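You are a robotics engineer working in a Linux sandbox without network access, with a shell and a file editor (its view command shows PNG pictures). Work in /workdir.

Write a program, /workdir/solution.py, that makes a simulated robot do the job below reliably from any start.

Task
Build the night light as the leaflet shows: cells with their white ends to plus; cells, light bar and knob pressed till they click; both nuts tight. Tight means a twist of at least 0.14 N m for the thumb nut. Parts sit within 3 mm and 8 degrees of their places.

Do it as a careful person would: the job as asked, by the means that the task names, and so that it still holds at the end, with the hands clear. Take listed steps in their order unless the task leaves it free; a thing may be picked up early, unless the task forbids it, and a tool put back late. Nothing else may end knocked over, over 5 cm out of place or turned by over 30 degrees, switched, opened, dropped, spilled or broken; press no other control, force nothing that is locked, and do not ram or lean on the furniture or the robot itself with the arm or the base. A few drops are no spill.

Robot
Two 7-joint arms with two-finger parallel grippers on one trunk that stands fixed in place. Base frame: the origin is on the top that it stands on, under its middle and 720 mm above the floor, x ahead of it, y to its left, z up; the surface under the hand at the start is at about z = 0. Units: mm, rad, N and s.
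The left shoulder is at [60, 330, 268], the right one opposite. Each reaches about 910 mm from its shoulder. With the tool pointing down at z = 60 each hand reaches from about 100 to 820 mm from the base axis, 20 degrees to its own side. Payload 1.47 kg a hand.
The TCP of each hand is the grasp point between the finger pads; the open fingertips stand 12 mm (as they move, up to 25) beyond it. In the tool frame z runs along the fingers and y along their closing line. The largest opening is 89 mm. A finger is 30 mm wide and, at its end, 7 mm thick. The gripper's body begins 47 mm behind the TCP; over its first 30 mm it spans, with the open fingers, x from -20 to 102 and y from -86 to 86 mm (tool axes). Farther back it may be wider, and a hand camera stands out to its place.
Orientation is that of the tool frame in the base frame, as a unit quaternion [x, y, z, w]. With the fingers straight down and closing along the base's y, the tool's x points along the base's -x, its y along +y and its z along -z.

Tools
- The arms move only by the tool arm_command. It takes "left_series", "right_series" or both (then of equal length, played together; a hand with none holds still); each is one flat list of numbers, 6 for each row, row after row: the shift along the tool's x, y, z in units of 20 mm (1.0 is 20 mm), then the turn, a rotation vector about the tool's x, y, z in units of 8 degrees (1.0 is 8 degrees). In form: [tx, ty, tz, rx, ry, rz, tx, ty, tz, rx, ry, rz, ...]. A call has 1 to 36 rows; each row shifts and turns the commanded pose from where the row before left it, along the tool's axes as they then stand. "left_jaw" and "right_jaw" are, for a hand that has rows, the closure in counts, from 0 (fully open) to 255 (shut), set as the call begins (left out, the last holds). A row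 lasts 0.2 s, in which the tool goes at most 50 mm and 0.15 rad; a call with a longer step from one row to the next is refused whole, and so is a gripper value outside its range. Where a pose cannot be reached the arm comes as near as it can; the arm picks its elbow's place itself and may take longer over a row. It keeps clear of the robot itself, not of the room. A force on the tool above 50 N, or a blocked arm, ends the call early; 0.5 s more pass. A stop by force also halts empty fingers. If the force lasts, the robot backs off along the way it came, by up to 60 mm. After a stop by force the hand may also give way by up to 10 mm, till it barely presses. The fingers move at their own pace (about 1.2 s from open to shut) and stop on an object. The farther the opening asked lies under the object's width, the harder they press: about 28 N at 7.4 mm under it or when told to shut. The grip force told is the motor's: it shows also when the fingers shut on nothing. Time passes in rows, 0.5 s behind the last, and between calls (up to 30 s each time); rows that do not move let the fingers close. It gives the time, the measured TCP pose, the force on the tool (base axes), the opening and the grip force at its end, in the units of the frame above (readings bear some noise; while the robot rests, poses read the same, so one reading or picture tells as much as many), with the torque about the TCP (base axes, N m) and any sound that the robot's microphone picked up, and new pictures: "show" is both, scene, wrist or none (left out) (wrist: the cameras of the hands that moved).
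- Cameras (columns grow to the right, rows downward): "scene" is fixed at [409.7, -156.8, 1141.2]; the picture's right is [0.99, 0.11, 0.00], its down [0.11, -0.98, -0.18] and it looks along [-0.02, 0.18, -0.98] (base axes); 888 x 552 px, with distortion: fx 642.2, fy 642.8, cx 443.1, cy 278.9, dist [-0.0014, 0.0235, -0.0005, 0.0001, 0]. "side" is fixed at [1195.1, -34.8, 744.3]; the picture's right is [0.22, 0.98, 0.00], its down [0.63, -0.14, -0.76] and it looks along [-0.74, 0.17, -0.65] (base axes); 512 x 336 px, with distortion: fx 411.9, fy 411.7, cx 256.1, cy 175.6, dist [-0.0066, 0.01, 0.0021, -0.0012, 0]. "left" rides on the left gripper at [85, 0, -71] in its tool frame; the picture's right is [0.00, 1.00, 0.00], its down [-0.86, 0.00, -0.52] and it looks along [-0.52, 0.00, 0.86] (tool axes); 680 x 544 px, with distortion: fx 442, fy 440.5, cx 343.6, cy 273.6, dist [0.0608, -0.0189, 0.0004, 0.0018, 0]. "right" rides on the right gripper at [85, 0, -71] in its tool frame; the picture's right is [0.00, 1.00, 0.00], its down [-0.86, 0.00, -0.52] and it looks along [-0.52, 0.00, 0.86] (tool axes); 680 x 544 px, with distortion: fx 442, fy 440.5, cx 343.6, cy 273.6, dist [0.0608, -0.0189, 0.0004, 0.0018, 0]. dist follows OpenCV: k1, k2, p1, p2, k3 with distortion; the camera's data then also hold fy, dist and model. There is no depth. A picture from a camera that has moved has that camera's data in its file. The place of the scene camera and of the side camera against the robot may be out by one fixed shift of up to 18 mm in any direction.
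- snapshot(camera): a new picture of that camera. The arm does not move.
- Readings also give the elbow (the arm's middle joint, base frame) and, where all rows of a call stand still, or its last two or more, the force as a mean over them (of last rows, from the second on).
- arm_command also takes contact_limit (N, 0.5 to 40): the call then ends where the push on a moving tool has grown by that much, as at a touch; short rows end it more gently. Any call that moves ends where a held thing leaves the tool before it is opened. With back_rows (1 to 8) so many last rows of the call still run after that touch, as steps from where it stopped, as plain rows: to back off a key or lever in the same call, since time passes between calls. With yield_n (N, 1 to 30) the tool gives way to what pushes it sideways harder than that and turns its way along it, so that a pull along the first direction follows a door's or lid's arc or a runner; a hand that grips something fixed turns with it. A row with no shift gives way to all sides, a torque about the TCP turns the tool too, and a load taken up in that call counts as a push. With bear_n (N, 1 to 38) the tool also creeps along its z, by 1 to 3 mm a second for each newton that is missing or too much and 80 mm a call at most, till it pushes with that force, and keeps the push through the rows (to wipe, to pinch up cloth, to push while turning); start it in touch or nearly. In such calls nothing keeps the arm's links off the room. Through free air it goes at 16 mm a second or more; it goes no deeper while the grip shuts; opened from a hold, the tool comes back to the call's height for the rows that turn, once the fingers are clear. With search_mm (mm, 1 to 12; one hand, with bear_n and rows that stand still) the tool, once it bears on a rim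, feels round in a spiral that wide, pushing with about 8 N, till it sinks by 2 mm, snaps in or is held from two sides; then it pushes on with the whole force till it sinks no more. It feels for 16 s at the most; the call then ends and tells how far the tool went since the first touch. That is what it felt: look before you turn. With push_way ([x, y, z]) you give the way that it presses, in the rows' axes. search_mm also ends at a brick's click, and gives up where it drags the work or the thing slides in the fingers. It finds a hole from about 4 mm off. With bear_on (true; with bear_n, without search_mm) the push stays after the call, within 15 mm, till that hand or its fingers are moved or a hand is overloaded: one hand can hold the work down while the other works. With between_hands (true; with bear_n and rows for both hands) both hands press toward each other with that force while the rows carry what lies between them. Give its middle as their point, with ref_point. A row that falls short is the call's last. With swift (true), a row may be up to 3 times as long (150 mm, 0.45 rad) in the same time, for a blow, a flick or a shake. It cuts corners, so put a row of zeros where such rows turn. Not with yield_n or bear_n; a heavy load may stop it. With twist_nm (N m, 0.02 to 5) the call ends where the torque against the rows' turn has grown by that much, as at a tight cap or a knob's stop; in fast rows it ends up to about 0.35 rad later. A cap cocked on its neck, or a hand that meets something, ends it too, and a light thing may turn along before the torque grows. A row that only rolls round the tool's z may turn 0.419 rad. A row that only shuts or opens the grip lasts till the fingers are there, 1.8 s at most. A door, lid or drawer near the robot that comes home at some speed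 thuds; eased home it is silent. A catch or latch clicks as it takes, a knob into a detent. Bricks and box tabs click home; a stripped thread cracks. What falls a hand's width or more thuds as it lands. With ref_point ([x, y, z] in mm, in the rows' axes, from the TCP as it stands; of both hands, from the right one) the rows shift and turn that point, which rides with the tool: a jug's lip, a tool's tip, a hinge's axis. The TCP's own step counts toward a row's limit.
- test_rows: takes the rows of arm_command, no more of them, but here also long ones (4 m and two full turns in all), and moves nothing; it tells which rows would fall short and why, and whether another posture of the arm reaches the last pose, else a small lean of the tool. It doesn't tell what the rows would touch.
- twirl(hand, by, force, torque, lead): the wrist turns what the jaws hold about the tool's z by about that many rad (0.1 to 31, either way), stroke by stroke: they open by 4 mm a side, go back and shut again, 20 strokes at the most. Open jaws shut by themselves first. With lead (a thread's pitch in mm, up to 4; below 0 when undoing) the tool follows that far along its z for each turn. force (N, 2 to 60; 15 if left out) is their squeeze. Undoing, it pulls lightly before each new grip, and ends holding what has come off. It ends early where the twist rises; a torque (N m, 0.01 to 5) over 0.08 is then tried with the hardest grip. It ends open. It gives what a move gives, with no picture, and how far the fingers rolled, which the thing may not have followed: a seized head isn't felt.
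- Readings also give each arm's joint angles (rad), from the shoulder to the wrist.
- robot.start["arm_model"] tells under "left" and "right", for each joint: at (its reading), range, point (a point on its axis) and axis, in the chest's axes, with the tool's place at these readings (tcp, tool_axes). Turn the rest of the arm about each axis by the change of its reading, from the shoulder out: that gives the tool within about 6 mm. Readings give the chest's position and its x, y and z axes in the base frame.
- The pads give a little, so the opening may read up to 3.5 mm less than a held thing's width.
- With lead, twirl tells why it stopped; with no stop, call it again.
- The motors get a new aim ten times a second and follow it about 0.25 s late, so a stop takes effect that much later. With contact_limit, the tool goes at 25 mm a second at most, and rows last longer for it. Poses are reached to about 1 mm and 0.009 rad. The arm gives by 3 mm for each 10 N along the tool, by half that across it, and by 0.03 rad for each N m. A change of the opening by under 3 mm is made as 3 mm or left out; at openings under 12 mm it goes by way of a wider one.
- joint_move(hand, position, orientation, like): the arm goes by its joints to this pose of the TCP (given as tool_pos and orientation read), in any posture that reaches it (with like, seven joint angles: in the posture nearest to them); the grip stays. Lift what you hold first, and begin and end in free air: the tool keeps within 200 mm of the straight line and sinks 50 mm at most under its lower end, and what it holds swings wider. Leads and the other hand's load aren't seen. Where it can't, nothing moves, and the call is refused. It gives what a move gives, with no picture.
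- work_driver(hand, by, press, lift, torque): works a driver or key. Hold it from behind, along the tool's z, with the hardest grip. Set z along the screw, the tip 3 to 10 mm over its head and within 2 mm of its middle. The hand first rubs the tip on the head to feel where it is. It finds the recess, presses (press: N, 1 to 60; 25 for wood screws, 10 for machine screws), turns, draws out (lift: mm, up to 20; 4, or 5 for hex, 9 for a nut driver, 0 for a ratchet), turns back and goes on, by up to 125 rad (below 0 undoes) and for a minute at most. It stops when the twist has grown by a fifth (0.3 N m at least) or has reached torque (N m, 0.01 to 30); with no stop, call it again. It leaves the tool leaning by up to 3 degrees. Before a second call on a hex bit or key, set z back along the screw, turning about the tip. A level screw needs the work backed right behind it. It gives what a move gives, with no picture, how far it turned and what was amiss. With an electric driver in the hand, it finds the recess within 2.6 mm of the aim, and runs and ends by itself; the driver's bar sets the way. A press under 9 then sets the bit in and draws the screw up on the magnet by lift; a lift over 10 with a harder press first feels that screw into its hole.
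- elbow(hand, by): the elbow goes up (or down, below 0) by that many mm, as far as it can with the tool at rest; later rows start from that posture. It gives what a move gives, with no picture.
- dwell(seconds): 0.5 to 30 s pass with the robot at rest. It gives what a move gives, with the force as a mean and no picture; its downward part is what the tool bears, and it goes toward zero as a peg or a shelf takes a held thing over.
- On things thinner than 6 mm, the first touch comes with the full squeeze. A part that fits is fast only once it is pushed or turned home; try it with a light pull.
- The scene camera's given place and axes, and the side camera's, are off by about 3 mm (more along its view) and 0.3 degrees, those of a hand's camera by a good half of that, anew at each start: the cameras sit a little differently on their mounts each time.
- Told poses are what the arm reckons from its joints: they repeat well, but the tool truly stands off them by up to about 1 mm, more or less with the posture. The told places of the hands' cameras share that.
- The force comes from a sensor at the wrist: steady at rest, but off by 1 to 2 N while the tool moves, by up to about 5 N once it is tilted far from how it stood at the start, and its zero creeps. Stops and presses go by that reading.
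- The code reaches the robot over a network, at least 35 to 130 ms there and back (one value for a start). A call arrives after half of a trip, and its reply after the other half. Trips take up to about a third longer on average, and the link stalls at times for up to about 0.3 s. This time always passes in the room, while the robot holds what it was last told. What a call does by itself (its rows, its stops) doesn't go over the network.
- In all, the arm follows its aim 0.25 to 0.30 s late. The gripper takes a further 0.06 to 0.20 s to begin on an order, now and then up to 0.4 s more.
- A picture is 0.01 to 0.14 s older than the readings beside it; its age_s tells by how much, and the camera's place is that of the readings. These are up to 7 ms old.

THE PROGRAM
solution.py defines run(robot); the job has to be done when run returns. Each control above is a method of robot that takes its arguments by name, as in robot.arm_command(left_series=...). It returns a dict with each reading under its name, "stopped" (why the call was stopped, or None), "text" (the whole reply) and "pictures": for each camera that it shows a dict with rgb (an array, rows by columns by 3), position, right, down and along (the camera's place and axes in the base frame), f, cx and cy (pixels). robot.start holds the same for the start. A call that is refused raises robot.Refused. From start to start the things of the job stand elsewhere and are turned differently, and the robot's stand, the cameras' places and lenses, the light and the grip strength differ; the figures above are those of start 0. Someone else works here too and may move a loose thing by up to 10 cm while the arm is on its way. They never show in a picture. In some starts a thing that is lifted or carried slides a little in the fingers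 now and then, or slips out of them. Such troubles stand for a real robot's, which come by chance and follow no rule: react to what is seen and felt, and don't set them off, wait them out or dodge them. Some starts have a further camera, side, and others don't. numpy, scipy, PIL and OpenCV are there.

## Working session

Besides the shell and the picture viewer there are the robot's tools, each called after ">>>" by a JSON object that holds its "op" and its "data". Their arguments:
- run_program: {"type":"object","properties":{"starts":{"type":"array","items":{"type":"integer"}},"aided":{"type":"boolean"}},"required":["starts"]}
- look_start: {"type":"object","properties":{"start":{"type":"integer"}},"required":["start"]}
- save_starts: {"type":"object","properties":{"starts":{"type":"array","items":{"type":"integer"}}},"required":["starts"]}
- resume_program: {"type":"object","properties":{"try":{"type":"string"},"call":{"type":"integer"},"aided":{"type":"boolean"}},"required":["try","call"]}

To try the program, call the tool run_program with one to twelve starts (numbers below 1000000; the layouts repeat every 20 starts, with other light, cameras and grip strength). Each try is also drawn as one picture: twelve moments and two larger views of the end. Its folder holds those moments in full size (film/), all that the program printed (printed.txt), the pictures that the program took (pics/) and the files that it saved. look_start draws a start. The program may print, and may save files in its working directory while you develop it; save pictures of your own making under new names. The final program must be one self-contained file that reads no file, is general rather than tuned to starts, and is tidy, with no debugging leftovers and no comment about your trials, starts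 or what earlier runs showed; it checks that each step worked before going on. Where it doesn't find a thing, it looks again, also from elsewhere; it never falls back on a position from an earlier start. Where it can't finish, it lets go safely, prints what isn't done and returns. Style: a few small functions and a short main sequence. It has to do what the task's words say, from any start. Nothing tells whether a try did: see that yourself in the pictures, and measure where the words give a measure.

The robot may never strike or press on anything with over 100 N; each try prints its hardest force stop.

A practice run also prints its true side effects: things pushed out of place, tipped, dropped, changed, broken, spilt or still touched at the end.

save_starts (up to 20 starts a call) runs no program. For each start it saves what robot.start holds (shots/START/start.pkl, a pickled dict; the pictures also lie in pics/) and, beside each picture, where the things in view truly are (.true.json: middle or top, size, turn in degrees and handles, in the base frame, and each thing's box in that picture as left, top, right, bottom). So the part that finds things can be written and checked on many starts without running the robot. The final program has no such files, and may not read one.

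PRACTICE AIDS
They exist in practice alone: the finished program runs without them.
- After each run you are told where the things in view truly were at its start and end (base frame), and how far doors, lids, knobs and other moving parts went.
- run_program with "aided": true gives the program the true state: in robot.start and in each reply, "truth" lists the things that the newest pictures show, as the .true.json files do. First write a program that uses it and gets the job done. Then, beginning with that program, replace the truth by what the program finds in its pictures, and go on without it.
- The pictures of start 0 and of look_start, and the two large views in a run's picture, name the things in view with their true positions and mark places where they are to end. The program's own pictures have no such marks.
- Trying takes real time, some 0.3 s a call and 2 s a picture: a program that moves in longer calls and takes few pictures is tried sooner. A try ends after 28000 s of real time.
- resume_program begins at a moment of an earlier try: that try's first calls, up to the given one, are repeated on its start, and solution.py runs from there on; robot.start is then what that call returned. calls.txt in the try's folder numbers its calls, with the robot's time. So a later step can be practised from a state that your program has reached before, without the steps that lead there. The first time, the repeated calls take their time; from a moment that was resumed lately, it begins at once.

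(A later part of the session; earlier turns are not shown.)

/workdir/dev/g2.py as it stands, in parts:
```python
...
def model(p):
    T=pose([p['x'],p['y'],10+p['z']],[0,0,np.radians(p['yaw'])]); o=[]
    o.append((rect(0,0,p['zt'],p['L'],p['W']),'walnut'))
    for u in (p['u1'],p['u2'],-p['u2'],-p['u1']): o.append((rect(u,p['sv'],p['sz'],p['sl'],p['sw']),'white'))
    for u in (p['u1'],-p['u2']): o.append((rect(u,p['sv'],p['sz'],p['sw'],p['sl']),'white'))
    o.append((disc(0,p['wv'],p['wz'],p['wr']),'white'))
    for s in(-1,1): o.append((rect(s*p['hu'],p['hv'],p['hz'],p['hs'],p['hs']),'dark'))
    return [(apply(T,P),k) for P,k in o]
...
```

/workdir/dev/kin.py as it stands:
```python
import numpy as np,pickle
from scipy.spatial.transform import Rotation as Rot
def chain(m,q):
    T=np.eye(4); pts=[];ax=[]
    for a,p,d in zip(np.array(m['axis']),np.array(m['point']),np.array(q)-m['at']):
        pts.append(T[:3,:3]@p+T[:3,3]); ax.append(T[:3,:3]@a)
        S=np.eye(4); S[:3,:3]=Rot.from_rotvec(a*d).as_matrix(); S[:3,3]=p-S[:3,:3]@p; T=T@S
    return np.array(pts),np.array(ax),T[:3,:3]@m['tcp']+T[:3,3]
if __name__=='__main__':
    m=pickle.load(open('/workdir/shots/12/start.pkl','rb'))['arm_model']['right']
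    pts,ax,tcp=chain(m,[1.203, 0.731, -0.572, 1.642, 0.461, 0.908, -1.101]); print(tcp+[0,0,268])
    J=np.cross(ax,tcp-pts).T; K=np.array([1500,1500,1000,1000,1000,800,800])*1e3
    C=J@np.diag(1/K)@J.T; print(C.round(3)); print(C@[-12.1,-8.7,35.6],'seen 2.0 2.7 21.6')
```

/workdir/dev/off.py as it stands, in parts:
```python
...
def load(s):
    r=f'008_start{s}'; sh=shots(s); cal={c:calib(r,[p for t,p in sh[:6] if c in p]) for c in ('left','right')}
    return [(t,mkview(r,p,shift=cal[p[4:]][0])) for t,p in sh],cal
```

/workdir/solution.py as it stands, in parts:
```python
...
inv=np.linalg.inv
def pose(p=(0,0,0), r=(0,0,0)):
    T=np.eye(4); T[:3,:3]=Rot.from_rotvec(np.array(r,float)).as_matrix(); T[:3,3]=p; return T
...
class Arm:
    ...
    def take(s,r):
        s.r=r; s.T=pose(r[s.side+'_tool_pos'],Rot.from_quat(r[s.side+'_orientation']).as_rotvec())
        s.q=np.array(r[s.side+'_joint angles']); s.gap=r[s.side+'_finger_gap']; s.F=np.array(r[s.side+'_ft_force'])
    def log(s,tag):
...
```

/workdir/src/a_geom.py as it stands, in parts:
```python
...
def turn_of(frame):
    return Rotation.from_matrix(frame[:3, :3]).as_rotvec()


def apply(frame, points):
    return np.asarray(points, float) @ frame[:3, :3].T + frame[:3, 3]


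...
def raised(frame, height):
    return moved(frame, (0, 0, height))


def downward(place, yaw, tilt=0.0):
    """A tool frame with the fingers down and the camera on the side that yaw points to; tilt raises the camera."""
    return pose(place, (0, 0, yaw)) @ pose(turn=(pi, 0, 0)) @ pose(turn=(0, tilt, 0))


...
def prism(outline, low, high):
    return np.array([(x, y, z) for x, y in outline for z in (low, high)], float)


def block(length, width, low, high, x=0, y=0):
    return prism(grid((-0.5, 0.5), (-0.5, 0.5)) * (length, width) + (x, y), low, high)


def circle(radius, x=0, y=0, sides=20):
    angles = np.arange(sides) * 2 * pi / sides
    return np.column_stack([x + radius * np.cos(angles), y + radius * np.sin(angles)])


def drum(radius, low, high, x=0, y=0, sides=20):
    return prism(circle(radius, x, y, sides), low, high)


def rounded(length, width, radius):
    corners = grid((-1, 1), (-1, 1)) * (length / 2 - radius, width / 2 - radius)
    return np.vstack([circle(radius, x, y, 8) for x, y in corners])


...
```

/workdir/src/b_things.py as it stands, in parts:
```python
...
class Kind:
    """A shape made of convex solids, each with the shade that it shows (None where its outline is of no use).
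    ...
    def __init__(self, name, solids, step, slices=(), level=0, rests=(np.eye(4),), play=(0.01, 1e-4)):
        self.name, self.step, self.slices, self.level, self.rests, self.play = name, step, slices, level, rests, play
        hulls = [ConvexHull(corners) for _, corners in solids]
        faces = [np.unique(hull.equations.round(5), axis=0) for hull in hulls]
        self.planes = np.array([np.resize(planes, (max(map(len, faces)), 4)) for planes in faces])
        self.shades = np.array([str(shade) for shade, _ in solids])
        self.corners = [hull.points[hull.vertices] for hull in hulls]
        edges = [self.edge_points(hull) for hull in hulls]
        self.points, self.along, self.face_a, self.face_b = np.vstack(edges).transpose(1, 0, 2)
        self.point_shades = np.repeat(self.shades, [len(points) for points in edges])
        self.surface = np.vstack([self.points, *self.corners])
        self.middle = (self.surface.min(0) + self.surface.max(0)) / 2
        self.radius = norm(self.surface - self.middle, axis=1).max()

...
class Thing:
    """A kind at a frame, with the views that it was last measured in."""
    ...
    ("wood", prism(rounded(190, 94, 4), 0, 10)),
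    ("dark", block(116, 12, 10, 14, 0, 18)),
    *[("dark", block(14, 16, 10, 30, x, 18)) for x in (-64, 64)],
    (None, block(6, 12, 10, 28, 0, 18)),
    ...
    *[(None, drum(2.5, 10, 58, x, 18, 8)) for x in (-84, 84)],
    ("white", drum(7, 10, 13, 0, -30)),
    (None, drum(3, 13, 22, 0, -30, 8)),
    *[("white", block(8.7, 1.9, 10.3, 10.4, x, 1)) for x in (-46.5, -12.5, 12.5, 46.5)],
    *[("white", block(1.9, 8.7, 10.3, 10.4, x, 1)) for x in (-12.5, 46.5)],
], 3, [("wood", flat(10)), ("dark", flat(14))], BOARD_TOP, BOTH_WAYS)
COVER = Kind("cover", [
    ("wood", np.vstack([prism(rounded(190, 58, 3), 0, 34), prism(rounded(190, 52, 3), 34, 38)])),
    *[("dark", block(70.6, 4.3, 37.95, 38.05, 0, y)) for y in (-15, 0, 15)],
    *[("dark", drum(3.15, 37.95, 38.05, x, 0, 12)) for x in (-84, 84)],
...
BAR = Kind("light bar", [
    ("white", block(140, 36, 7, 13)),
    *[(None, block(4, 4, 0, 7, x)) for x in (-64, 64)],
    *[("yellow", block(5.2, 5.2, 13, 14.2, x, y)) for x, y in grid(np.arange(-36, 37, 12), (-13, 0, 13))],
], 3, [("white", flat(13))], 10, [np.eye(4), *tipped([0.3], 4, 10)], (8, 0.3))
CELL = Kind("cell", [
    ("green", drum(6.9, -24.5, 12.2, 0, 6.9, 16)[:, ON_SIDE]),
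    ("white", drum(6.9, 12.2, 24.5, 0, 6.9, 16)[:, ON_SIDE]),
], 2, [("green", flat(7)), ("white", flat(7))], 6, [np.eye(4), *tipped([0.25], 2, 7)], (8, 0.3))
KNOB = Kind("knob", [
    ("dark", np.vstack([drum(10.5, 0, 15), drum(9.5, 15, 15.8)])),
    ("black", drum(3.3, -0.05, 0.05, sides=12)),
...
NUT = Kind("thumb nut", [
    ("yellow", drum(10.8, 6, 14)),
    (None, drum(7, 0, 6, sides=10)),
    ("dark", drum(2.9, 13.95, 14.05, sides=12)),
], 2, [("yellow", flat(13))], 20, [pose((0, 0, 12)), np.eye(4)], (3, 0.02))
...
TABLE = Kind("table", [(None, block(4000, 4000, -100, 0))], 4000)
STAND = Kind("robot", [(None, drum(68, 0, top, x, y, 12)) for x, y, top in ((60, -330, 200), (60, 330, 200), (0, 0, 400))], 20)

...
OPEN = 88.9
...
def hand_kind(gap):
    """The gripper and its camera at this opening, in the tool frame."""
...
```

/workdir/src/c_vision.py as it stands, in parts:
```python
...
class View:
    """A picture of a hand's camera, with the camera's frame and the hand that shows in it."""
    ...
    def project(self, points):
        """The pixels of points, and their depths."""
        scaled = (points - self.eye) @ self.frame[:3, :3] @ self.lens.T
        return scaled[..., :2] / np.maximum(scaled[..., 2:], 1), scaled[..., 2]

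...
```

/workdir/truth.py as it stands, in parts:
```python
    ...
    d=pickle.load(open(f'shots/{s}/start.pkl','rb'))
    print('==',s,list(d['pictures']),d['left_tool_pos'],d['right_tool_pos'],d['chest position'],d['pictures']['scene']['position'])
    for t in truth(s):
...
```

View /workdir/v/leaf.png

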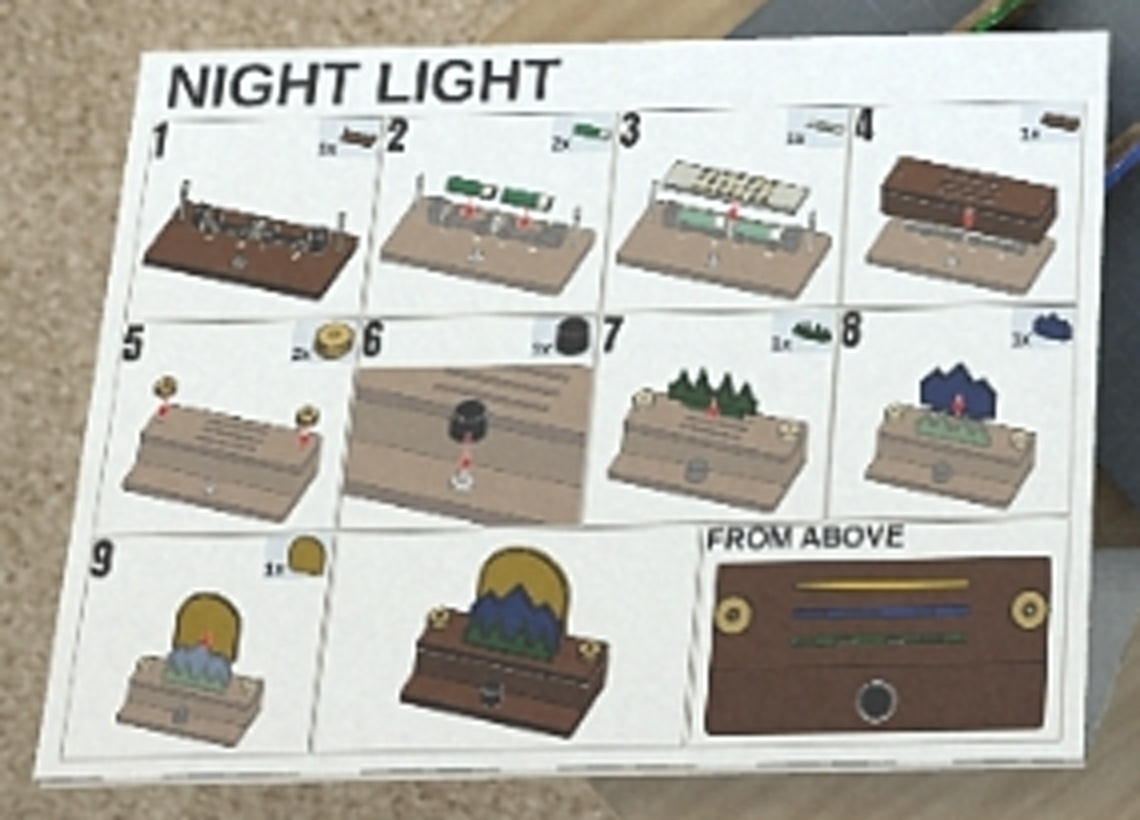

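View /workdir/v/knob.png

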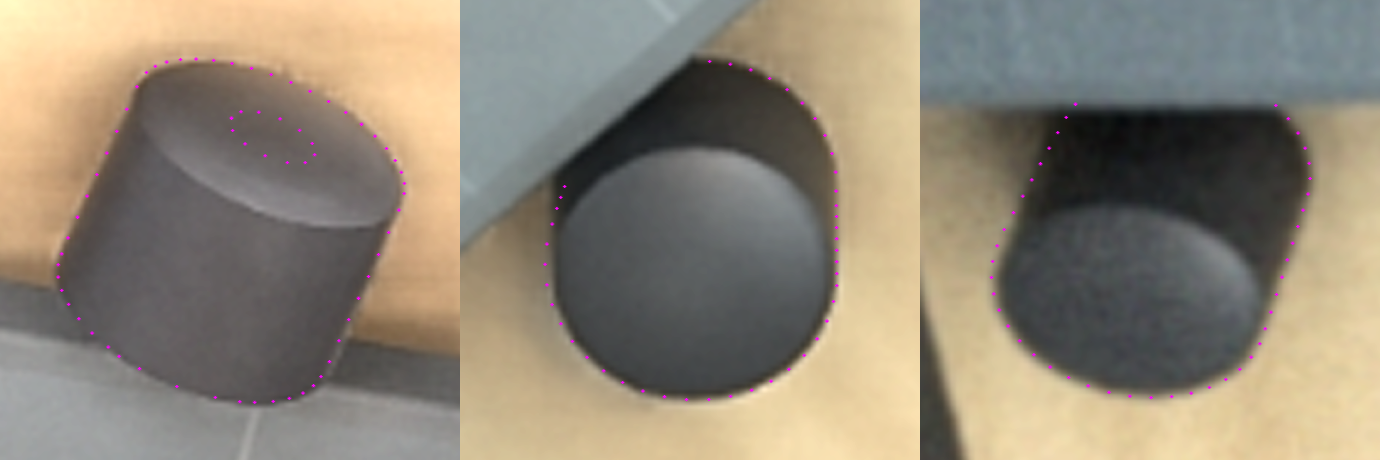

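```bash
cd /workdir; python - <<'E'
import re
p='src/b_things.py'; s=open(p).read()
def rep(a,b):
    global s
    assert a in s,a
    s=s.replace(a,b)
rep('block(116, 12, 10, 14, 0, 18)','block(116, 12.9, 10, 13, 0, 18)')
rep('block(14, 16, 10, 30, x, 18)','block(12.4, 16, 10, 30, x, 18)')
rep('drum(7, 10, 13, 0, -30)','drum(6.8, 10, 14, 0, -30)')
rep('block(8.7, 1.9, 10.3, 10.4, x, 1)','block(8.9, 2.05, 10.1, 10.2, x, 1)')
rep('block(1.9, 8.7, 10.3, 10.4, x, 1)','block(2.05, 8.9, 10.1, 10.2, x, 1)')
rep('prism(rounded(190, 58, 3), 0, 34), prism(rounded(190, 52, 3), 34, 38)','prism(rounded(190, 59, 2.5), 0, 36), prism(rounded(190, 52, 2.5), 36, 38)')
rep('block(70.6, 4.3,','block(70.4, 4.3,')
rep('block(140, 36, 7, 13)','block(139.7, 35.8, 6.7, 13)')
rep('block(5.2, 5.2, 13, 14.2, x, y)','block(4.4, 4.4, 13, 14.8, x, y)')
rep('drum(6.9, -24.5, 12.2, 0, 6.9, 16)','drum(6.8, -24.4, 12.2, 0, 6.9, 16)')
rep('drum(6.9, 12.2, 24.5, 0, 6.9, 16)','drum(7.0, 12.2, 24.4, 0, 6.9, 16)')
rep('drum(10.5, 0, 15), drum(9.5, 15, 15.8)','drum(10.5, 0, 15.3), drum(9.2, 15.3, 16.3)')
rep('drum(10.8, 6, 14)','drum(11, 5, 14)'); rep('drum(7, 0, 6, sides=10)','drum(7, 0, 5, sides=10)'); rep('drum(2.9, 13.95','drum(3, 13.95')
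open(p,'w').write(s)
E
cat > dev/a1.py <<'E'
from off import *
import pickle
from kin import chain
ims=[]
for s,cam in [(int(a.split(':')[0]),a.split(':')[1]) for a in sys.argv[1:]]:
    d=pickle.load(open(f'/workdir/shots/{s}/start.pkl','rb')); j=d['pictures'][cam]
    F=np.eye(4); F[:3,:3]=np.column_stack([j['right'],j['down'],j['along']]); F[:3,3]=j['position']
    v=View(j,F,[]); im=cv2.undistort(j['rgb'][:,:,::-1],v.lens,v.distortion); sc=1000/im.shape[1]; im=cv2.resize(im,None,fx=sc,fy=sc,interpolation=cv2.INTER_CUBIC)
    for side in ('left','right'):
        q=d[side+'_joint angles']; pts,ax,tcp=chain(d['arm_model'][side],q); pts=pts+[0,0,268]
        print(s,side,q)
        def ball(p,r,c=(255,0,255)):
            px,dep=v.project(np.array(p))
            if dep>50: cv2.circle(im,tuple(np.int32(px*sc)),int(r*v.focus/dep*sc),c,1,cv2.LINE_AA)
        for p in pts: ball(p,4,(0,0,255))
        sg=1 if side=='right' else -1
        for k in (1,3,5):
            ball(pts[k]+100*ax[k]*sg,4,(0,255,0)); ball(pts[k],50)
            ball(pts[k]+60*ax[k]*sg,50,(255,128,0))
    ims.append(im)
H=max(i.shape[0] for i in ims); ims=[cv2.copyMakeBorder(i,0,H-i.shape[0],0,0,0) for i in ims]
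cv2.imwrite('/workdir/v/a.png',np.vstack([np.hstack(ims[i:i+2]) for i in range(0,len(ims),2)]))
E
python dev/a1.py 0:scene 0:side 4:scene 13:side
```

```text
0 left [-0.66, -0.269, 0.051, 2.068, 0.014, 1.34, 2.529]
0 right [1.089, -0.689, -0.627, 2.224, -0.382, 1.511, -2.538]
0 left [-0.66, -0.269, 0.051, 2.068, 0.014, 1.34, 2.529]
0 right [1.089, -0.689, -0.627, 2.224, -0.382, 1.511, -2.538]
4 left [0.99, -0.227, -0.511, 2.182, -0.12, 1.161, -2.606]
4 right [1.817, -0.67, -1.484, 1.871, -0.682, 1.389, -2.641]
13 left [1.625, -0.538, -0.997, 2.124, -0.456, 1.354, -2.337]
13 right [1.812, -0.632, -1.459, 1.803, -0.634, 1.449, -2.672]
```

View /workdir/v/a.png

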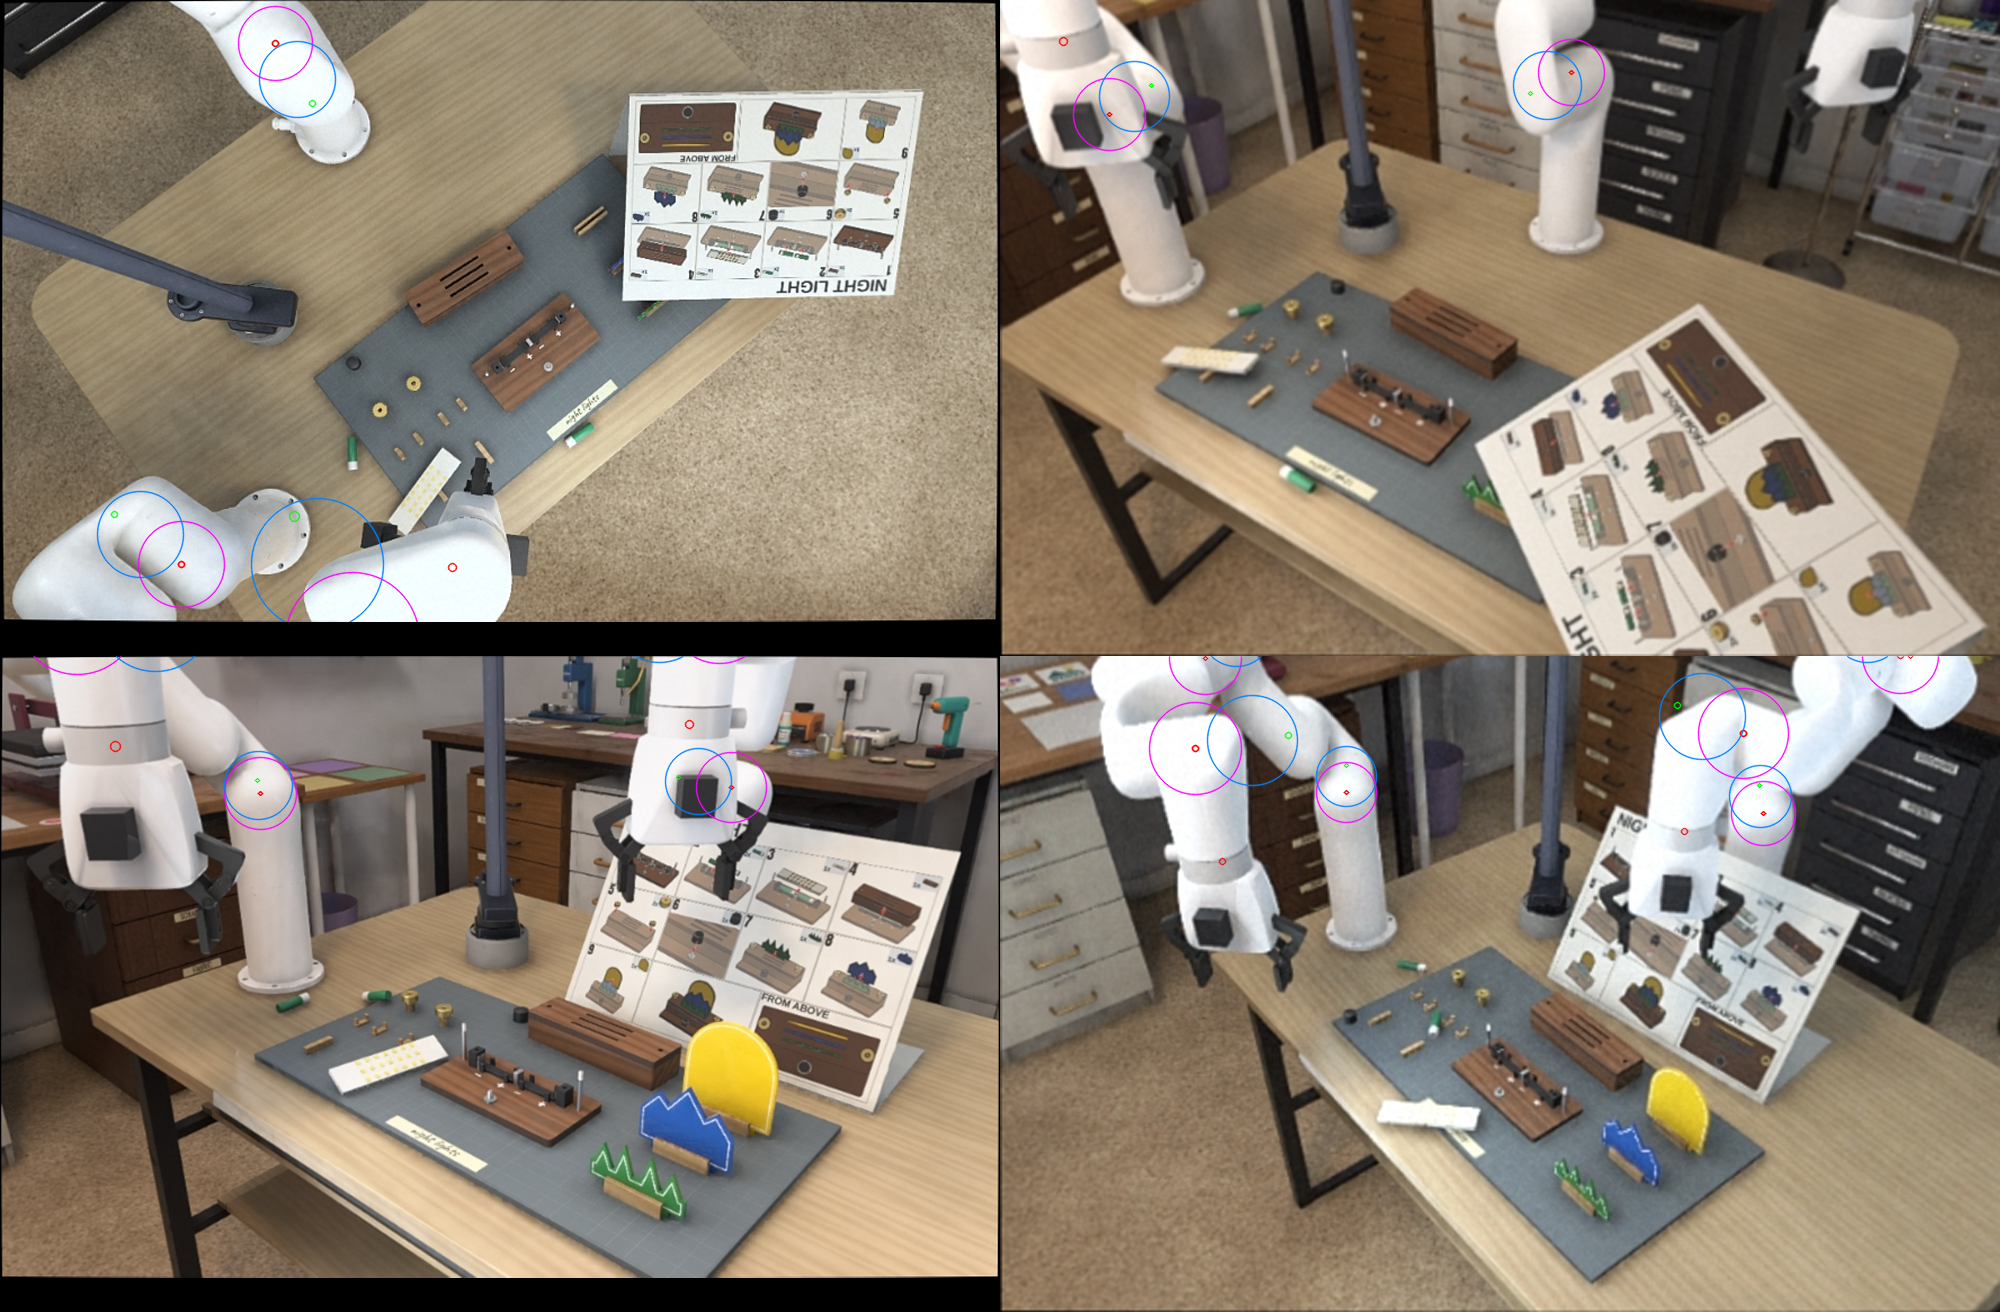

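```bash
cd /workdir; python - <<'E'
p='src/b_things.py'; s=open(p).read()
def rep(a,b):
    global s
    assert a in s,a
    s=s.replace(a,b)
rep('''STAND = Kind("robot", [(None, drum(68, 0, top, x, y, 12)) for x, y, top in ((60, -330, 200), (60, 330, 200), (0, 0, 400))], 20)''',
'''STAND = Kind("robot", [(None, drum(radius, 0, top, x, y, 12)) for radius, top, x, y in (
    (66, 10, 60, -330), (66, 10, 60, 330), (52, 200, 60, -330), (52, 200, 60, 330), (42, 140, 0, 0), (26, 700, 0, 0))], 10)''')
rep('''        self.middle = (self.surface.min(0) + self.surface.max(0)) / 2
''','''        self.middle, self.half = (self.surface.max(0) + self.surface.min(0)) / 2, np.ptp(self.surface, axis=0) / 2
''')
open(p,'w').write(s)
E
cat > src/d_arm.py <<'E'


# -------------------------------------------------------------------------------------------------------------- arms

CAMERA = pose((85, 0, -70.5), (0, -0.5433, 0)) @ pose(turn=(0, 0, pi / 2))
JOINT_GIVE = 1e-3 / np.array([1500, 1500, 1000, 1000, 1000, 800, 800])
TOOL_GIVE = np.diag([0.15, 0.15, 0.3])
ROW_UNITS = np.repeat([20, np.radians(8)], 3)
STILL = np.zeros(6)


class Trouble(Exception):
    """A step did not work out."""


class Arm:
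    """An arm with its gripper and camera. aim is the pose that it was last told; held is a thing in the tool frame."""

    def __init__(self, robot, side):
        self.robot, self.side, self.inward = robot, side, 1 if side == "right" else -1
        self.model = {key: np.array(value, float) for key, value in robot.start["arm_model"][side].items()}
        self.chest = pose(robot.start["chest position"])
        self.shoulder = apply(self.chest, self.model["point"][0])
        self.flange = pose(self.model["tcp"], Rotation.from_matrix(self.model["tool_axes"].T).as_rotvec())
        self.camera, self.held, self.clicks, self.zero = CAMERA, None, 0, np.zeros(3)
        self.read(robot.start)
        self.aim = self.tool

    def chain(self, joints):
        """The joints' points and axes, and the tool's frame, at these angles."""
        frame, points, axes = self.chest, [], []
        for point, axis, angle in zip(self.model["point"], self.model["axis"], joints - self.model["at"]):
            points.append(apply(frame, point))
            axes.append(frame[:3, :3] @ axis)
            frame = frame @ pose(point, axis * angle) @ pose(-point)
        return np.array(points), np.array(axes), frame @ self.flange

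    def solve(self, goal, swing):
        """The joint angles that reach the goal with the shoulder swung inward by so much, or None."""
        offset = goal[:3, 3] - 250 * goal[:3, 2] - self.shoulder
        bearing, yaw = np.arctan2(offset[1], offset[0]), np.arctan2(goal[0, 1], -goal[1, 1])
        joints = np.array([self.inward * bearing + swing, 0.2, -swing, 1.3, 0, 1.1, self.inward * (bearing - yaw)])
        for _ in range(25):
            points, axes, tool = self.chain(joints)
            error = np.r_[(goal - tool)[:3, 3] / 300, turn_of(goal @ inv(tool))]
            if norm(error) < 1e-3:
                joints[6] = (joints[6] + pi) % (2 * pi) - pi
                inside = (joints > self.model["range"][:, 0] + 0.15) & (joints < self.model["range"][:, 1] - 0.15)
                return joints if inside.all() and joints[3] < 2.55 else None
            rates = np.hstack([np.cross(axes, tool[:3, 3] - points) / 300, axes])[1:]
            step = np.linalg.solve(rates @ rates.T + 1e-3 * np.eye(6), rates @ error)
            joints[1:] += step / max(1, norm(step) / 0.7)
        return None

    def hand(self, tool, gap=None):
        """The gripper, and what it holds, with the tool at this frame."""
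        held = [Thing(self.held.kind, tool @ self.held.frame)] if self.held else []
        return [Thing(hand_kind(round(self.gap if gap is None else gap)), tool), *held]

    def read(self, reply):
        """Takes in a reply, and tells whether the call was stopped."""
        turn = Rotation.from_quat(reply[self.side + "_orientation"]).as_rotvec()
        self.reply, self.tool = reply, pose(reply[self.side + "_tool_pos"], turn)
        self.joints, self.force, self.moment, self.gap = (
            np.array(reply[self.side + key]) for key in ("_joint angles", "_ft_force", "_moment", "_finger_gap"))
        self.gap, self.clicks = float(self.gap), self.clicks + reply["text"].count("snap")
        if reply["stopped"]:
            self.aim = self.tool
        if self.held and "left the tool" in str(reply["stopped"]):
            name, self.held = self.held.kind.name, None
            raise Trouble(f"the {name} slipped out of the fingers")
        return bool(reply["stopped"])

    def send(self, rows, gap=None, **options):
        """Plays rows of shifts in mm and turns in rad."""
        if gap is not None:
            options[self.side + "_jaw"] = round(255 * (1 - min(gap / OPEN, 1)))
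        series = (np.array(rows) / ROW_UNITS).ravel().tolist()
        return any(self.read(self.robot.arm_command(**{self.side + "_series": series[n:n + 216]}, **options))
                   for n in range(0, len(series), 216))

    def move(self, goal, step=10, **options):
        """Moves the tool straight to the goal, so many mm a row, and tells whether it was stopped."""
        change, self.aim = inv(self.aim) @ goal, goal
        count = int(max(norm(change[:3, 3]) / step, norm(turn_of(change)) / 0.1)) + 1
        shift, turn = change[:3, 3] / count, turn_of(change) / count
        return self.send([np.r_[apply(pose(turn=-n * turn), shift), turn] for n in range(count)] + [STILL], **options)

    def swing(self, joints, goal):
        """Goes by the joints to the goal, in that posture."""
        self.aim = goal
        orientation = Rotation.from_matrix(goal[:3, :3]).as_quat().tolist()
        if self.read(self.robot.joint_move(hand=self.side, position=goal[:3, 3].tolist(), orientation=orientation,
                                           like=joints.tolist())):
            raise Trouble("the arm was stopped on its way")

    def look(self):
        self.send([STILL], show="wrist")
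        picture = self.reply["pictures"][self.side]
        axes = np.column_stack([picture[key] for key in ("right", "down", "along")]) @ CAMERA[:3, :3].T
        self.tool = pose(self.tool[:3, 3], Rotation.from_matrix(axes).as_rotvec())
        return View(picture, self.tool @ self.camera, self.hand(self.tool))
E
cat > dev/x7.py <<'E'

def run(robot):
    R,L=Arm(robot,'right'),Arm(robot,'left')
    def log(A,tag,G=None,q=None):
        e=inv(G)@A.tool if G is not None else np.eye(4)
        print(f"{A.reply['clock']:6.1f}",A.side[0],tag,'err',(A.tool-G)[:3,3].round(1),turn_of(e).round(3),'q',A.joints.round(2),'dq',None if q is None else (A.joints-q).round(2),'F',A.force,A.reply['stopped'])
    for A in (R,L):
        G=raised(A.tool,max(0,380-A.tool[2,3])); A.move(G,30); log(A,'up',G)
    def jm(A,G,sw):
        q=A.solve(G,sw)
        try: A.swing(q,G)
        except robot.Refused as e: print('REFUSED',e)
        log(A,'jm',G,q); return q
    jm(L,downward((250,460,420),0.6),1.1)
    print(L.reply['text'][-500:])
    jm(R,downward((230,-130,430),0,0.54),0)
    jm(R,downward((520,-150,380),0,0.54),0.3)
    G=downward((450,-250,150),2.0); q=jm(R,G,0.6)
    R.send([STILL]*5); log(R,'still',G,q)
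    R.move(raised(G,-60),10); log(R,'down',raised(G,-60),q)
    R.move(G,10); log(R,'up',G,q)
    G=downward((450,-250,150),-2.0); q=jm(R,G,0.0)
    R.move(raised(G,-60),10); log(R,'down',raised(G,-60),q)
    R.move(G,10); log(R,'up',G,q)
    G=downward((453,-250,150),-2.0); q=jm(R,G,0.0)
    G=downward((510,100,150),-2.0); q=jm(R,G,0.0)
    R.move(raised(G,-40),10); log(R,'down',raised(G,-40),q)
    G=raised(G,-40)
    R.aim=G@pose(turn=(0,0,-5.2)); R.send([[0,0,0,0,0,-0.4]]*13); log(R,'roll',R.aim,q)
    R.aim=G; R.send([[0,0,0,0,0,0.4]]*13); log(R,'roll',R.aim,q)
    G=downward((330,-330,120),0); q=jm(R,G,0.0)
    R.move(raised(G,-60),10); log(R,'down',raised(G,-60),q)
    jm(R,downward((250,-460,420),-0.6),1.1)
    G=downward((500,305,200),1.57); q=jm(L,G,0.6)
    L.move(raised(G,-40),10); log(L,'down',raised(G,-40),q)
E
cat > dev/c2.py <<'E'
from off import *
import pickle
class Rb: start=pickle.load(open('/workdir/shots/12/start.pkl','rb'))
for side in ('left','right'):
    A=Arm(Rb,side); print(np.abs(A.chain(A.joints)[2]-A.tool).round(3).max(), A.joints)
    for G,sw in ((downward((250,460*-A.inward,420),0.6*-A.inward),1.1),(downward((230,130*-A.inward,430),0,.54),0),(downward((520,150*-A.inward,380),0,.54),0.3),(downward((450,-250,150),2),.6),(downward((450,-250,150),-2),0),(downward((510,100,150),-2),0),(downward((170,-295,30),0),0),(downward((101,-63,30),0,-.3),0),(downward((101,-63,30),0,.9),0)):
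        t=time.time(); q=A.solve(G,sw); print(side,G[:3,3],None if q is None else q.round(2),round(time.time()-t,3))
E
python dev/c2.py; cat src/*.py dev/x7.py > solution.py
```

```text
0.327 [ 1.3   -0.607 -0.981  2.21  -0.51   1.333 -2.597]
left [250. 460. 420.] [ 0.5  -0.97 -0.46  2.07 -0.41  1.96  0.67] 0.002
left [230. 130. 430.] [ 1.37 -0.89  0.    2.28 -0.53  1.62  1.31] 0.001
left [520. 150. 380.] [ 0.8  -0.33 -0.29  2.11 -0.44  0.9   0.7 ] 0.001
left [ 450. -250.  150.] None 0.006
left [ 450. -250.  150.] [ 0.98  0.97  0.    0.8  -0.    1.37 -1.02] 0.001
left [510. 100. 150.] [ 0.47  0.2   0.    2.02 -0.    0.91 -1.53] 0.001
left [ 170. -295.   30.] [ 1.4   0.79  0.    1.47 -0.    0.88  1.4 ] 0.001
left [101. -63.  30.] [1.29 0.2  0.08 2.45 0.5  0.61 0.93] 0.001
left [101. -63.  30.] [ 1.95  0.4  -0.08  2.32 -0.99  1.06  2.66] 0.002
0.317 [ 1.447 -0.393 -0.887  2.129 -0.314  1.281 -2.45 ]
right [ 250. -460.  420.] [ 0.5  -0.97 -0.46  2.07 -0.41  1.96  0.67] 0.002
right [ 230. -130.  430.] [ 1.37 -0.89  0.    2.28 -0.53  1.62  1.31] 0.001
right [ 520. -150.  380.] [ 0.8  -0.33 -0.29  2.11 -0.44  0.9   0.7 ] 0.001
right [ 450. -250.  150.] [ 0.8  -0.16 -0.59  2.42 -0.12  0.85 -1.71] 0.001
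right [ 450. -250.  150.] [ 0.2  -0.13  0.    2.42 -0.    0.85  2.2 ] 0.001
right [510. 100. 150.] [ 0.76  0.59  0.    1.45 -0.    1.1   2.76] 0.001
right [ 170. -295.   30.] None 0.006
right [101. -63.  30.] None 0.002
right [101. -63.  30.] None 0.002
```

```bash
cd /workdir; sed -i 's/inside.all() and joints\[3\] < 2.55/inside.all() and joints[3] > 0.65/; s/0.2, -swing, 1.3, 0, 1.1,/0.2, -swing, 2, 0, 1,/' src/d_arm.py; cat > dev/c2.py <<'E'
from off import *
import pickle
class Rb: start=pickle.load(open('/workdir/shots/12/start.pkl','rb'))
A=Arm(Rb,'right')
for z in (30,120):
 for r in (110,140,170,200,240,300,650,680,700,720):
  print(z,r,[None if q is None else q.round(1).tolist() for q in [A.solve(downward((60+r,-330,z),yaw,tilt),sw) for yaw,tilt,sw in ((0,0,0),(0,0,0.6),(0,-0.3,0))]])
E
python dev/c2.py; cat src/*.py dev/x7.py > solution.py
```

```text
30 110 [None, None, None]
30 140 [None, None, None]
30 170 [None, None, None]
30 200 [None, None, [0.0, -0.2, 0.0, 2.9, 0.0, 0.7, 0.0]]
30 240 [None, None, [0.0, -0.1, 0.0, 2.8, 0.0, 0.7, 0.0]]
30 300 [[0.0, -0.1, 0.0, 2.9, -0.0, 0.4, 0.0], [0.6, -0.1, -0.6, 2.9, -0.2, 0.4, 0.1], [0.0, 0.1, 0.0, 2.6, 0.0, 0.8, 0.0]]
30 650 [[0.0, 0.8, 0.0, 1.4, -0.0, 0.9, 0.0], [0.6, 1.1, -1.0, 1.3, 0.9, 1.2, -0.4], None]
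30 680 [[0.0, 1.0, 0.0, 1.2, -0.0, 1.0, 0.0], None, None]
30 700 [[0.0, 1.1, 0.0, 1.0, -0.0, 1.1, 0.0], None, None]
30 720 [None, None, None]
120 110 [None, None, None]
120 140 [None, None, [0.0, -0.9, 0.0, 3.0, 0.0, 1.3, 0.0]]
120 170 [None, None, [0.0, -0.7, 0.0, 2.9, 0.0, 1.2, 0.0]]
120 200 [None, None, [0.0, -0.6, 0.0, 2.8, 0.0, 1.2, 0.0]]
120 240 [[0.0, -0.7, 0.0, 3.0, 0.0, 0.9, 0.0], [0.6, -0.8, -0.7, 2.9, -0.6, 1.0, 0.4], [0.0, -0.4, 0.0, 2.7, 0.0, 1.1, 0.0]]
120 300 [[0.0, -0.4, 0.0, 2.8, 0.0, 0.8, 0.0], [0.6, -0.5, -0.6, 2.8, -0.4, 0.8, 0.3], [0.0, -0.2, 0.0, 2.5, 0.0, 1.1, 0.0]]
120 650 [[0.0, 0.7, 0.0, 1.3, -0.0, 1.1, 0.0], [0.6, 1.0, -1.0, 1.3, 0.8, 1.3, -0.4], None]
120 680 [[0.0, 0.9, 0.0, 1.1, -0.0, 1.2, 0.0], None, None]
120 700 [[0.0, 1.0, 0.0, 0.9, -0.0, 1.3, 0.0], None, None]
120 720 [None, None, None]
```

>>> {"op": "run_program", "data": {"starts": [12], "aided": true}}

```text
start 12: the program ran to its end; ended at 60 s after 22 calls; force stops 0; side effects: none; picture: runs/009_start12/film.png
truly, at the start (base frame, mm): slotted cover middle [385.0, 100.0, 29.0], turned 90.0 degrees; forest panel middle [580.0, 305.0, 38.0], turned 90.0 degrees; mountain panel middle [495.0, 305.0, 52.0], turned 90.0 degrees; sun panel middle [408.0, 305.0, 68.0], turned 90.0 degrees; battery cell middle [473.0, -215.0, 7.0], turned -174.0 degrees; battery cell middle [691.0, -139.0, 7.0], turned -91.0 degrees; light bar middle [653.0, 120.0, 12.0], turned 54.0 degrees; thumb nut middle [440.0, -145.0, 29.0], turned 90.0 degrees; thumb nut middle [440.0, -80.0, 29.0], turned 90.0 degrees; dimmer knob middle [349.0, -108.0, 18.0], turned 125.0 degrees; night light base middle [520.0, 100.0, 39.0], turned 90.0 degrees; night light kit board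 middle [490.0, 100.0, 14.0], turned 90.0 degrees; night light leaflet middle [204.0, 47.0, 133.0], turned 89.0 degrees
truly, at the end (base frame, mm): slotted cover middle [385.0, 100.0, 29.0], turned 90.0 degrees; forest panel middle [580.0, 305.0, 38.0], turned 90.0 degrees; mountain panel middle [495.0, 305.0, 52.0], turned 90.0 degrees; sun panel middle [408.0, 305.0, 68.0], turned 90.0 degrees; battery cell middle [473.0, -215.0, 7.0], turned -174.0 degrees; battery cell middle [691.0, -139.0, 7.0], turned -91.0 degrees; light bar middle [653.0, 120.0, 12.0], turned 54.0 degrees; thumb nut middle [440.0, -145.0, 29.0], turned 90.0 degrees; thumb nut middle [440.0, -80.0, 29.0], turned 90.0 degrees; dimmer knob middle [349.0, -108.0, 18.0], turned 125.0 degrees; night light base middle [520.0, 100.0, 39.0], turned 90.0 degrees; night light kit board middle [490.0, 100.0, 14.0], turned 90.0 degrees; night light leaflet middle [204.0, 47.0, 133.0], turned 89.0 degrees
03  0.004] q [ 0.78 -0.   -0.58  2.49 -0.01  0.65 -1.79] dq [-0.02  0.15  0.01  0.07  0.11 -0.2  -0.08] F [-0.1  0.   0.1] None
  24.5 r up err [ 0.  -0.2  0. ] [-0.002 -0.003  0.004] q [ 0.76 -0.15 -0.55  2.42 -0.11  0.85 -1.71] dq [-0.04  0.    0.04  0.    0.01 -0.   -0.  ] F [ 0.1  0.  -0.1] None
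  29.7 r jm err [0.1 0.2 0. ] [-0.     0.    -0.002] q [ 0.27 -0.13 -0.07  2.42 -0.01  0.85  2.21] dq [ 0.07  0.   -0.07 -0.   -0.01  0.    0.01] F [-0.1  0.3  0.4] None
  32.0 r down err [-0.2  0.1 -0.6] [ 0.    -0.    -0.003] q [ 0.27  0.   -0.07  2.49  0.    0.65  2.2 ] dq [ 0.07  0.13 -0.07  0.06  0.   -0.19 -0.  ] F [ 0.1  0.3 -0.1] None
  34.3 r up err [-0.4  0.2 -0.1] [ 0.    -0.    -0.003] q [ 0.27 -0.13 -0.06  2.42 -0.01  0.85  2.21] dq [ 0.06 -0.   -0.06 -0.   -0.01  0.    0.01] F [ 0.1 -0.2 -0.3] None
  35.1 r jm err [-0.1 -0.2 -0.3] [-0.002 -0.001 -0.003] q [ 0.26 -0.12 -0.06  2.41 -0.01  0.85  2.21] dq [ 0.06  0.   -0.07 -0.   -0.01 -0.    0.  ] F [ 0.  -0.1  0.1] None
  37.8 r jm err [ 0.7 -0.6  0. ] [ 0.    -0.    -0.003] q [0.76 0.59 0.   1.45 0.   1.1  2.76] dq [-0.  0. -0. -0.  0.  0. -0.] F [0.4 0.3 0.1] None
  40.5 r down err [-0.2  0.   0. ] [ 0.    -0.    -0.003] q [ 0.76  0.63 -0.    1.5   0.    1.01  2.76] dq [ 0.    0.04 -0.    0.05  0.   -0.09 -0.  ] F [0.2 0.4 0.1] None
  43.7 r roll err [ 0.  -0.2  0.4] [ 0.002 -0.002 -0.004] q [ 0.14  0.84  0.89  1.47 -0.69  1.16 -2.06] dq [-0.62  0.26  0.89  0.01 -0.69  0.06 -4.82] F [ 0.1  0.4 -0.1] None
  47.0 r roll err [-0.4  0.3  0.4] [-0.004 -0.     0.003] q [ 0.79  0.63 -0.04  1.5   0.03  1.01  2.75] dq [ 0.03  0.05 -0.04  0.04  0.03 -0.09 -0.02] F [0.1 0.2 0.2] None
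  50.9 r jm err [-0.3 -0.6  0.2] [0.006 0.002 0.002] q [ 0.   -0.55 -0.01  2.88 -0.    0.81 -0.  ] dq [ 0.   -0.   -0.01  0.   -0.   -0.   -0.  ] F [-0.1  0.1 -0.1] None
  53.4 r down err [-0.2 -0.1 -0.4] [0.004 0.002 0.002] q [ 0.01 -0.34 -0.01  2.95  0.    0.53 -0.  ] dq [ 0.01  0.21 -0.01  0.07  0.   -0.28 -0.  ] F [0.2 0.3 0.2] None
  55.8 r jm err [ 0.1 -0.1  0.3] [-0.     0.     0.001] q [ 0.5  -0.97 -0.46  2.07 -0.41  1.96  0.67] dq [ 0. -0. -0. -0. -0.  0.  0.] F [-0.1  0.3  0. ] None
  57.8 l jm err [-0.2 -0.2 -0.3] [ 0.    -0.     0.002] q [ 0.59 -0.08 -0.52  2.2  -0.04  1.01  1.66] dq [-0.06  0.    0.06  0.    0.01 -0.   -0.  ] F [0.  0.6 0.1] None
  59.6 l down err [-0.2 -0.1 -0.1] [-0.001 -0.001  0.002] q [ 0.58 -0.01 -0.52  2.26 -0.01  0.89  1.63] dq [-0.07  0.06  0.06  0.07  0.04 -0.12 -0.03] F [0.  0.1 0.2] None
```

```bash
cd /workdir; head -30 runs/009_start12/printed.txt | cut -c1-260
```

```text
   1.7 r up err [-0.5  0.2  0.4] [0. 0. 0.] q [ 1.44 -0.36 -0.82  1.83 -0.26  1.56 -2.48] dq None F [0.  0.  0.2] None
   3.3 l up err [ 0.1  0.2 -0.1] [ 0.002  0.    -0.   ] q [ 1.31 -0.55 -0.87  1.88 -0.41  1.63 -2.65] dq None F [-0.4  0.5  0.2] None
   7.9 l jm err [0.2 0.6 0.1] [-0.001 -0.003  0.001] q [ 0.5  -0.97 -0.46  2.07 -0.41  1.96  0.66] dq [ 0. -0. -0. -0.  0.  0. -0.] F [0.2 0.2 0. ] None
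eft_joint angles: [0.504, -0.972, -0.464, 2.072, -0.407, 1.958, 0.665]
left_elbow: [-117.1, 454.9, 472.0]
right_tool_pos: [432.9, -163.1, 380.0]
right_orientation: [0.0, 1.0, 0.0, 0.0]
right_ft_force: [0.0, 0.0, 0.1]
right_moment: [0.01, 0.01, 0.0]
right_finger_gap: 88.8
right_grasp_force: 0.0
right_joint angles: [1.445, -0.361, -0.82, 1.831, -0.26, 1.562, -2.482]
right_elbow: [88.8, -404.1, 555.2]
chest position: [0.1, -0.1, 268.0]
chest axes: [[1.0, 0.0, 0.0], [0.0, 1.0, 0.0], [0.0, 0.0, 1.0]]
  12.9 r jm err [-0.4  0.2 -0.2] [ 0.002  0.    -0.001] q [ 1.29 -0.89  0.04  2.29 -0.49  1.59  1.26] dq [-0.08 -0.01  0.04  0.01  0.04 -0.03 -0.05] F [0.  0.4 0. ] None
  14.7 r jm err [ 0.2  0.  -0.2] [ 0.001 -0.002 -0.002] q [ 0.76 -0.32 -0.26  2.11 -0.42  0.9   0.68] dq [-0.03  0.    0.03  0.    0.02 -0.01 -0.01] F [0.  0.3 0.2] None
  18.3 r jm err [0.1 0.2 0.1] [-0.002 -0.003  0.002] q [ 0.78 -0.16 -0.57  2.42 -0.12  0.85 -1.7 ] dq [-0.02  0.    0.02  0.    0.   -0.    0.  ] F [ 0.   0.1 -0.3] None
  19.9 r still err [0.1 0.2 0.1] [-0.002 -0.003  0.004] q [ 0.78 -0.16 -0.57  2.42 -0.12  0.85 -1.7 ] dq [-0.02  0.    0.02 -0.    0.   -0.    0.  ] F [-0.1  0.  -0.1] None
  22.2 r down err [-0.3 -0.2 -0.2] [ 0.001 -0.003  0.004] q [ 0.78 -0.   -0.58  2.49 -0.01  0.65 -1.79] dq [-0.02  0.15  0.01  0.07  0.11 -0.2  -0.08] F [-0.1  0.   0.1] None
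  24.5 r up err [ 0.  -0.2  0. ] [-0.002 -0.003  0.004] q [ 0.76 -0.15 -0.55  2.42 -0.11  0.85 -1.71] dq [-0.04  0.    0.04  0.    0.01 -0.   -0.  ] F [ 0.1  0.  -0.1] None
  29.7 r jm err [0.1 0.2 0. ] [-0.     0.    -0.002] q [ 0.27 -0.13 -0.07  2.42 -0.01  0.85  2.21] dq [ 0.07  0.   -0.07 -0.   -0.01  0.    0.01] F [-0.1  0.3  0.4] None
  32.0 r down err [-0.2  0.1 -0.6] [ 0.    -0.    -0.003] q [ 0.27  0.   -0.07  2.49  0.    0.65  2.2 ] dq [ 0.07  0.13 -0.07  0.06  0.   -0.19 -0.  ] F [ 0.1  0.3 -0.1] None
  34.3 r up err [-0.4  0.2 -0.1] [ 0.    -0.    -0.003] q [ 0.27 -0.13 -0.06  2.42 -0.01  0.85  2.21] dq [ 0.06 -0.   -0.06 -0.   -0.01  0.    0.01] F [ 0.1 -0.2 -0.3] None
  35.1 r jm err [-0.1 -0.2 -0.3] [-0.002 -0.001 -0.003] q [ 0.26 -0.12 -0.06  2.41 -0.01  0.85  2.21] dq [ 0.06  0.   -0.07 -0.   -0.01 -0.    0.  ] F [ 0.  -0.1  0.1] None
  37.8 r jm err [ 0.7 -0.6  0. ] [ 0.    -0.    -0.003] q [0.76 0.59 0.   1.45 0.   1.1  2.76] dq [-0.  0. -0. -0.  0.  0. -0.] F [0.4 0.3 0.1] None
  40.5 r down err [-0.2  0.   0. ] [ 0.    -0.    -0.003] q [ 0.76  0.63 -0.    1.5   0.    1.01  2.76] dq [ 0.    0.04 -0.    0.05  0.   -0.09 -0.  ] F [0.2 0.4 0.1] None
  43.7 r roll err [ 0.  -0.2  0.4] [ 0.002 -0.002 -0.004] q [ 0.14  0.84  0.89  1.47 -0.69  1.16 -2.06] dq [-0.62  0.26  0.89  0.01 -0.69  0.06 -4.82] F [ 0.1  0.4 -0.1] None
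  47.0 r roll err [-0.4  0.3  0.4] [-0.004 -0.     0.003] q [ 0.79  0.63 -0.04  1.5   0.03  1.01  2.75] dq [ 0.03  0.05 -0.04  0.04  0.03 -0.09 -0.02] F [0.1 0.2 0.2] None
  50.9 r jm err [-0.3 -0.6  0.2] [0.006 0.002 0.002] q [ 0.   -0.55 -0.01  2.88 -0.    0.81 -0.  ] dq [ 0.   -0.   -0.01  0.   -0.   -0.   -0.  ] F [-0.1  0.1 -0.1] None
```

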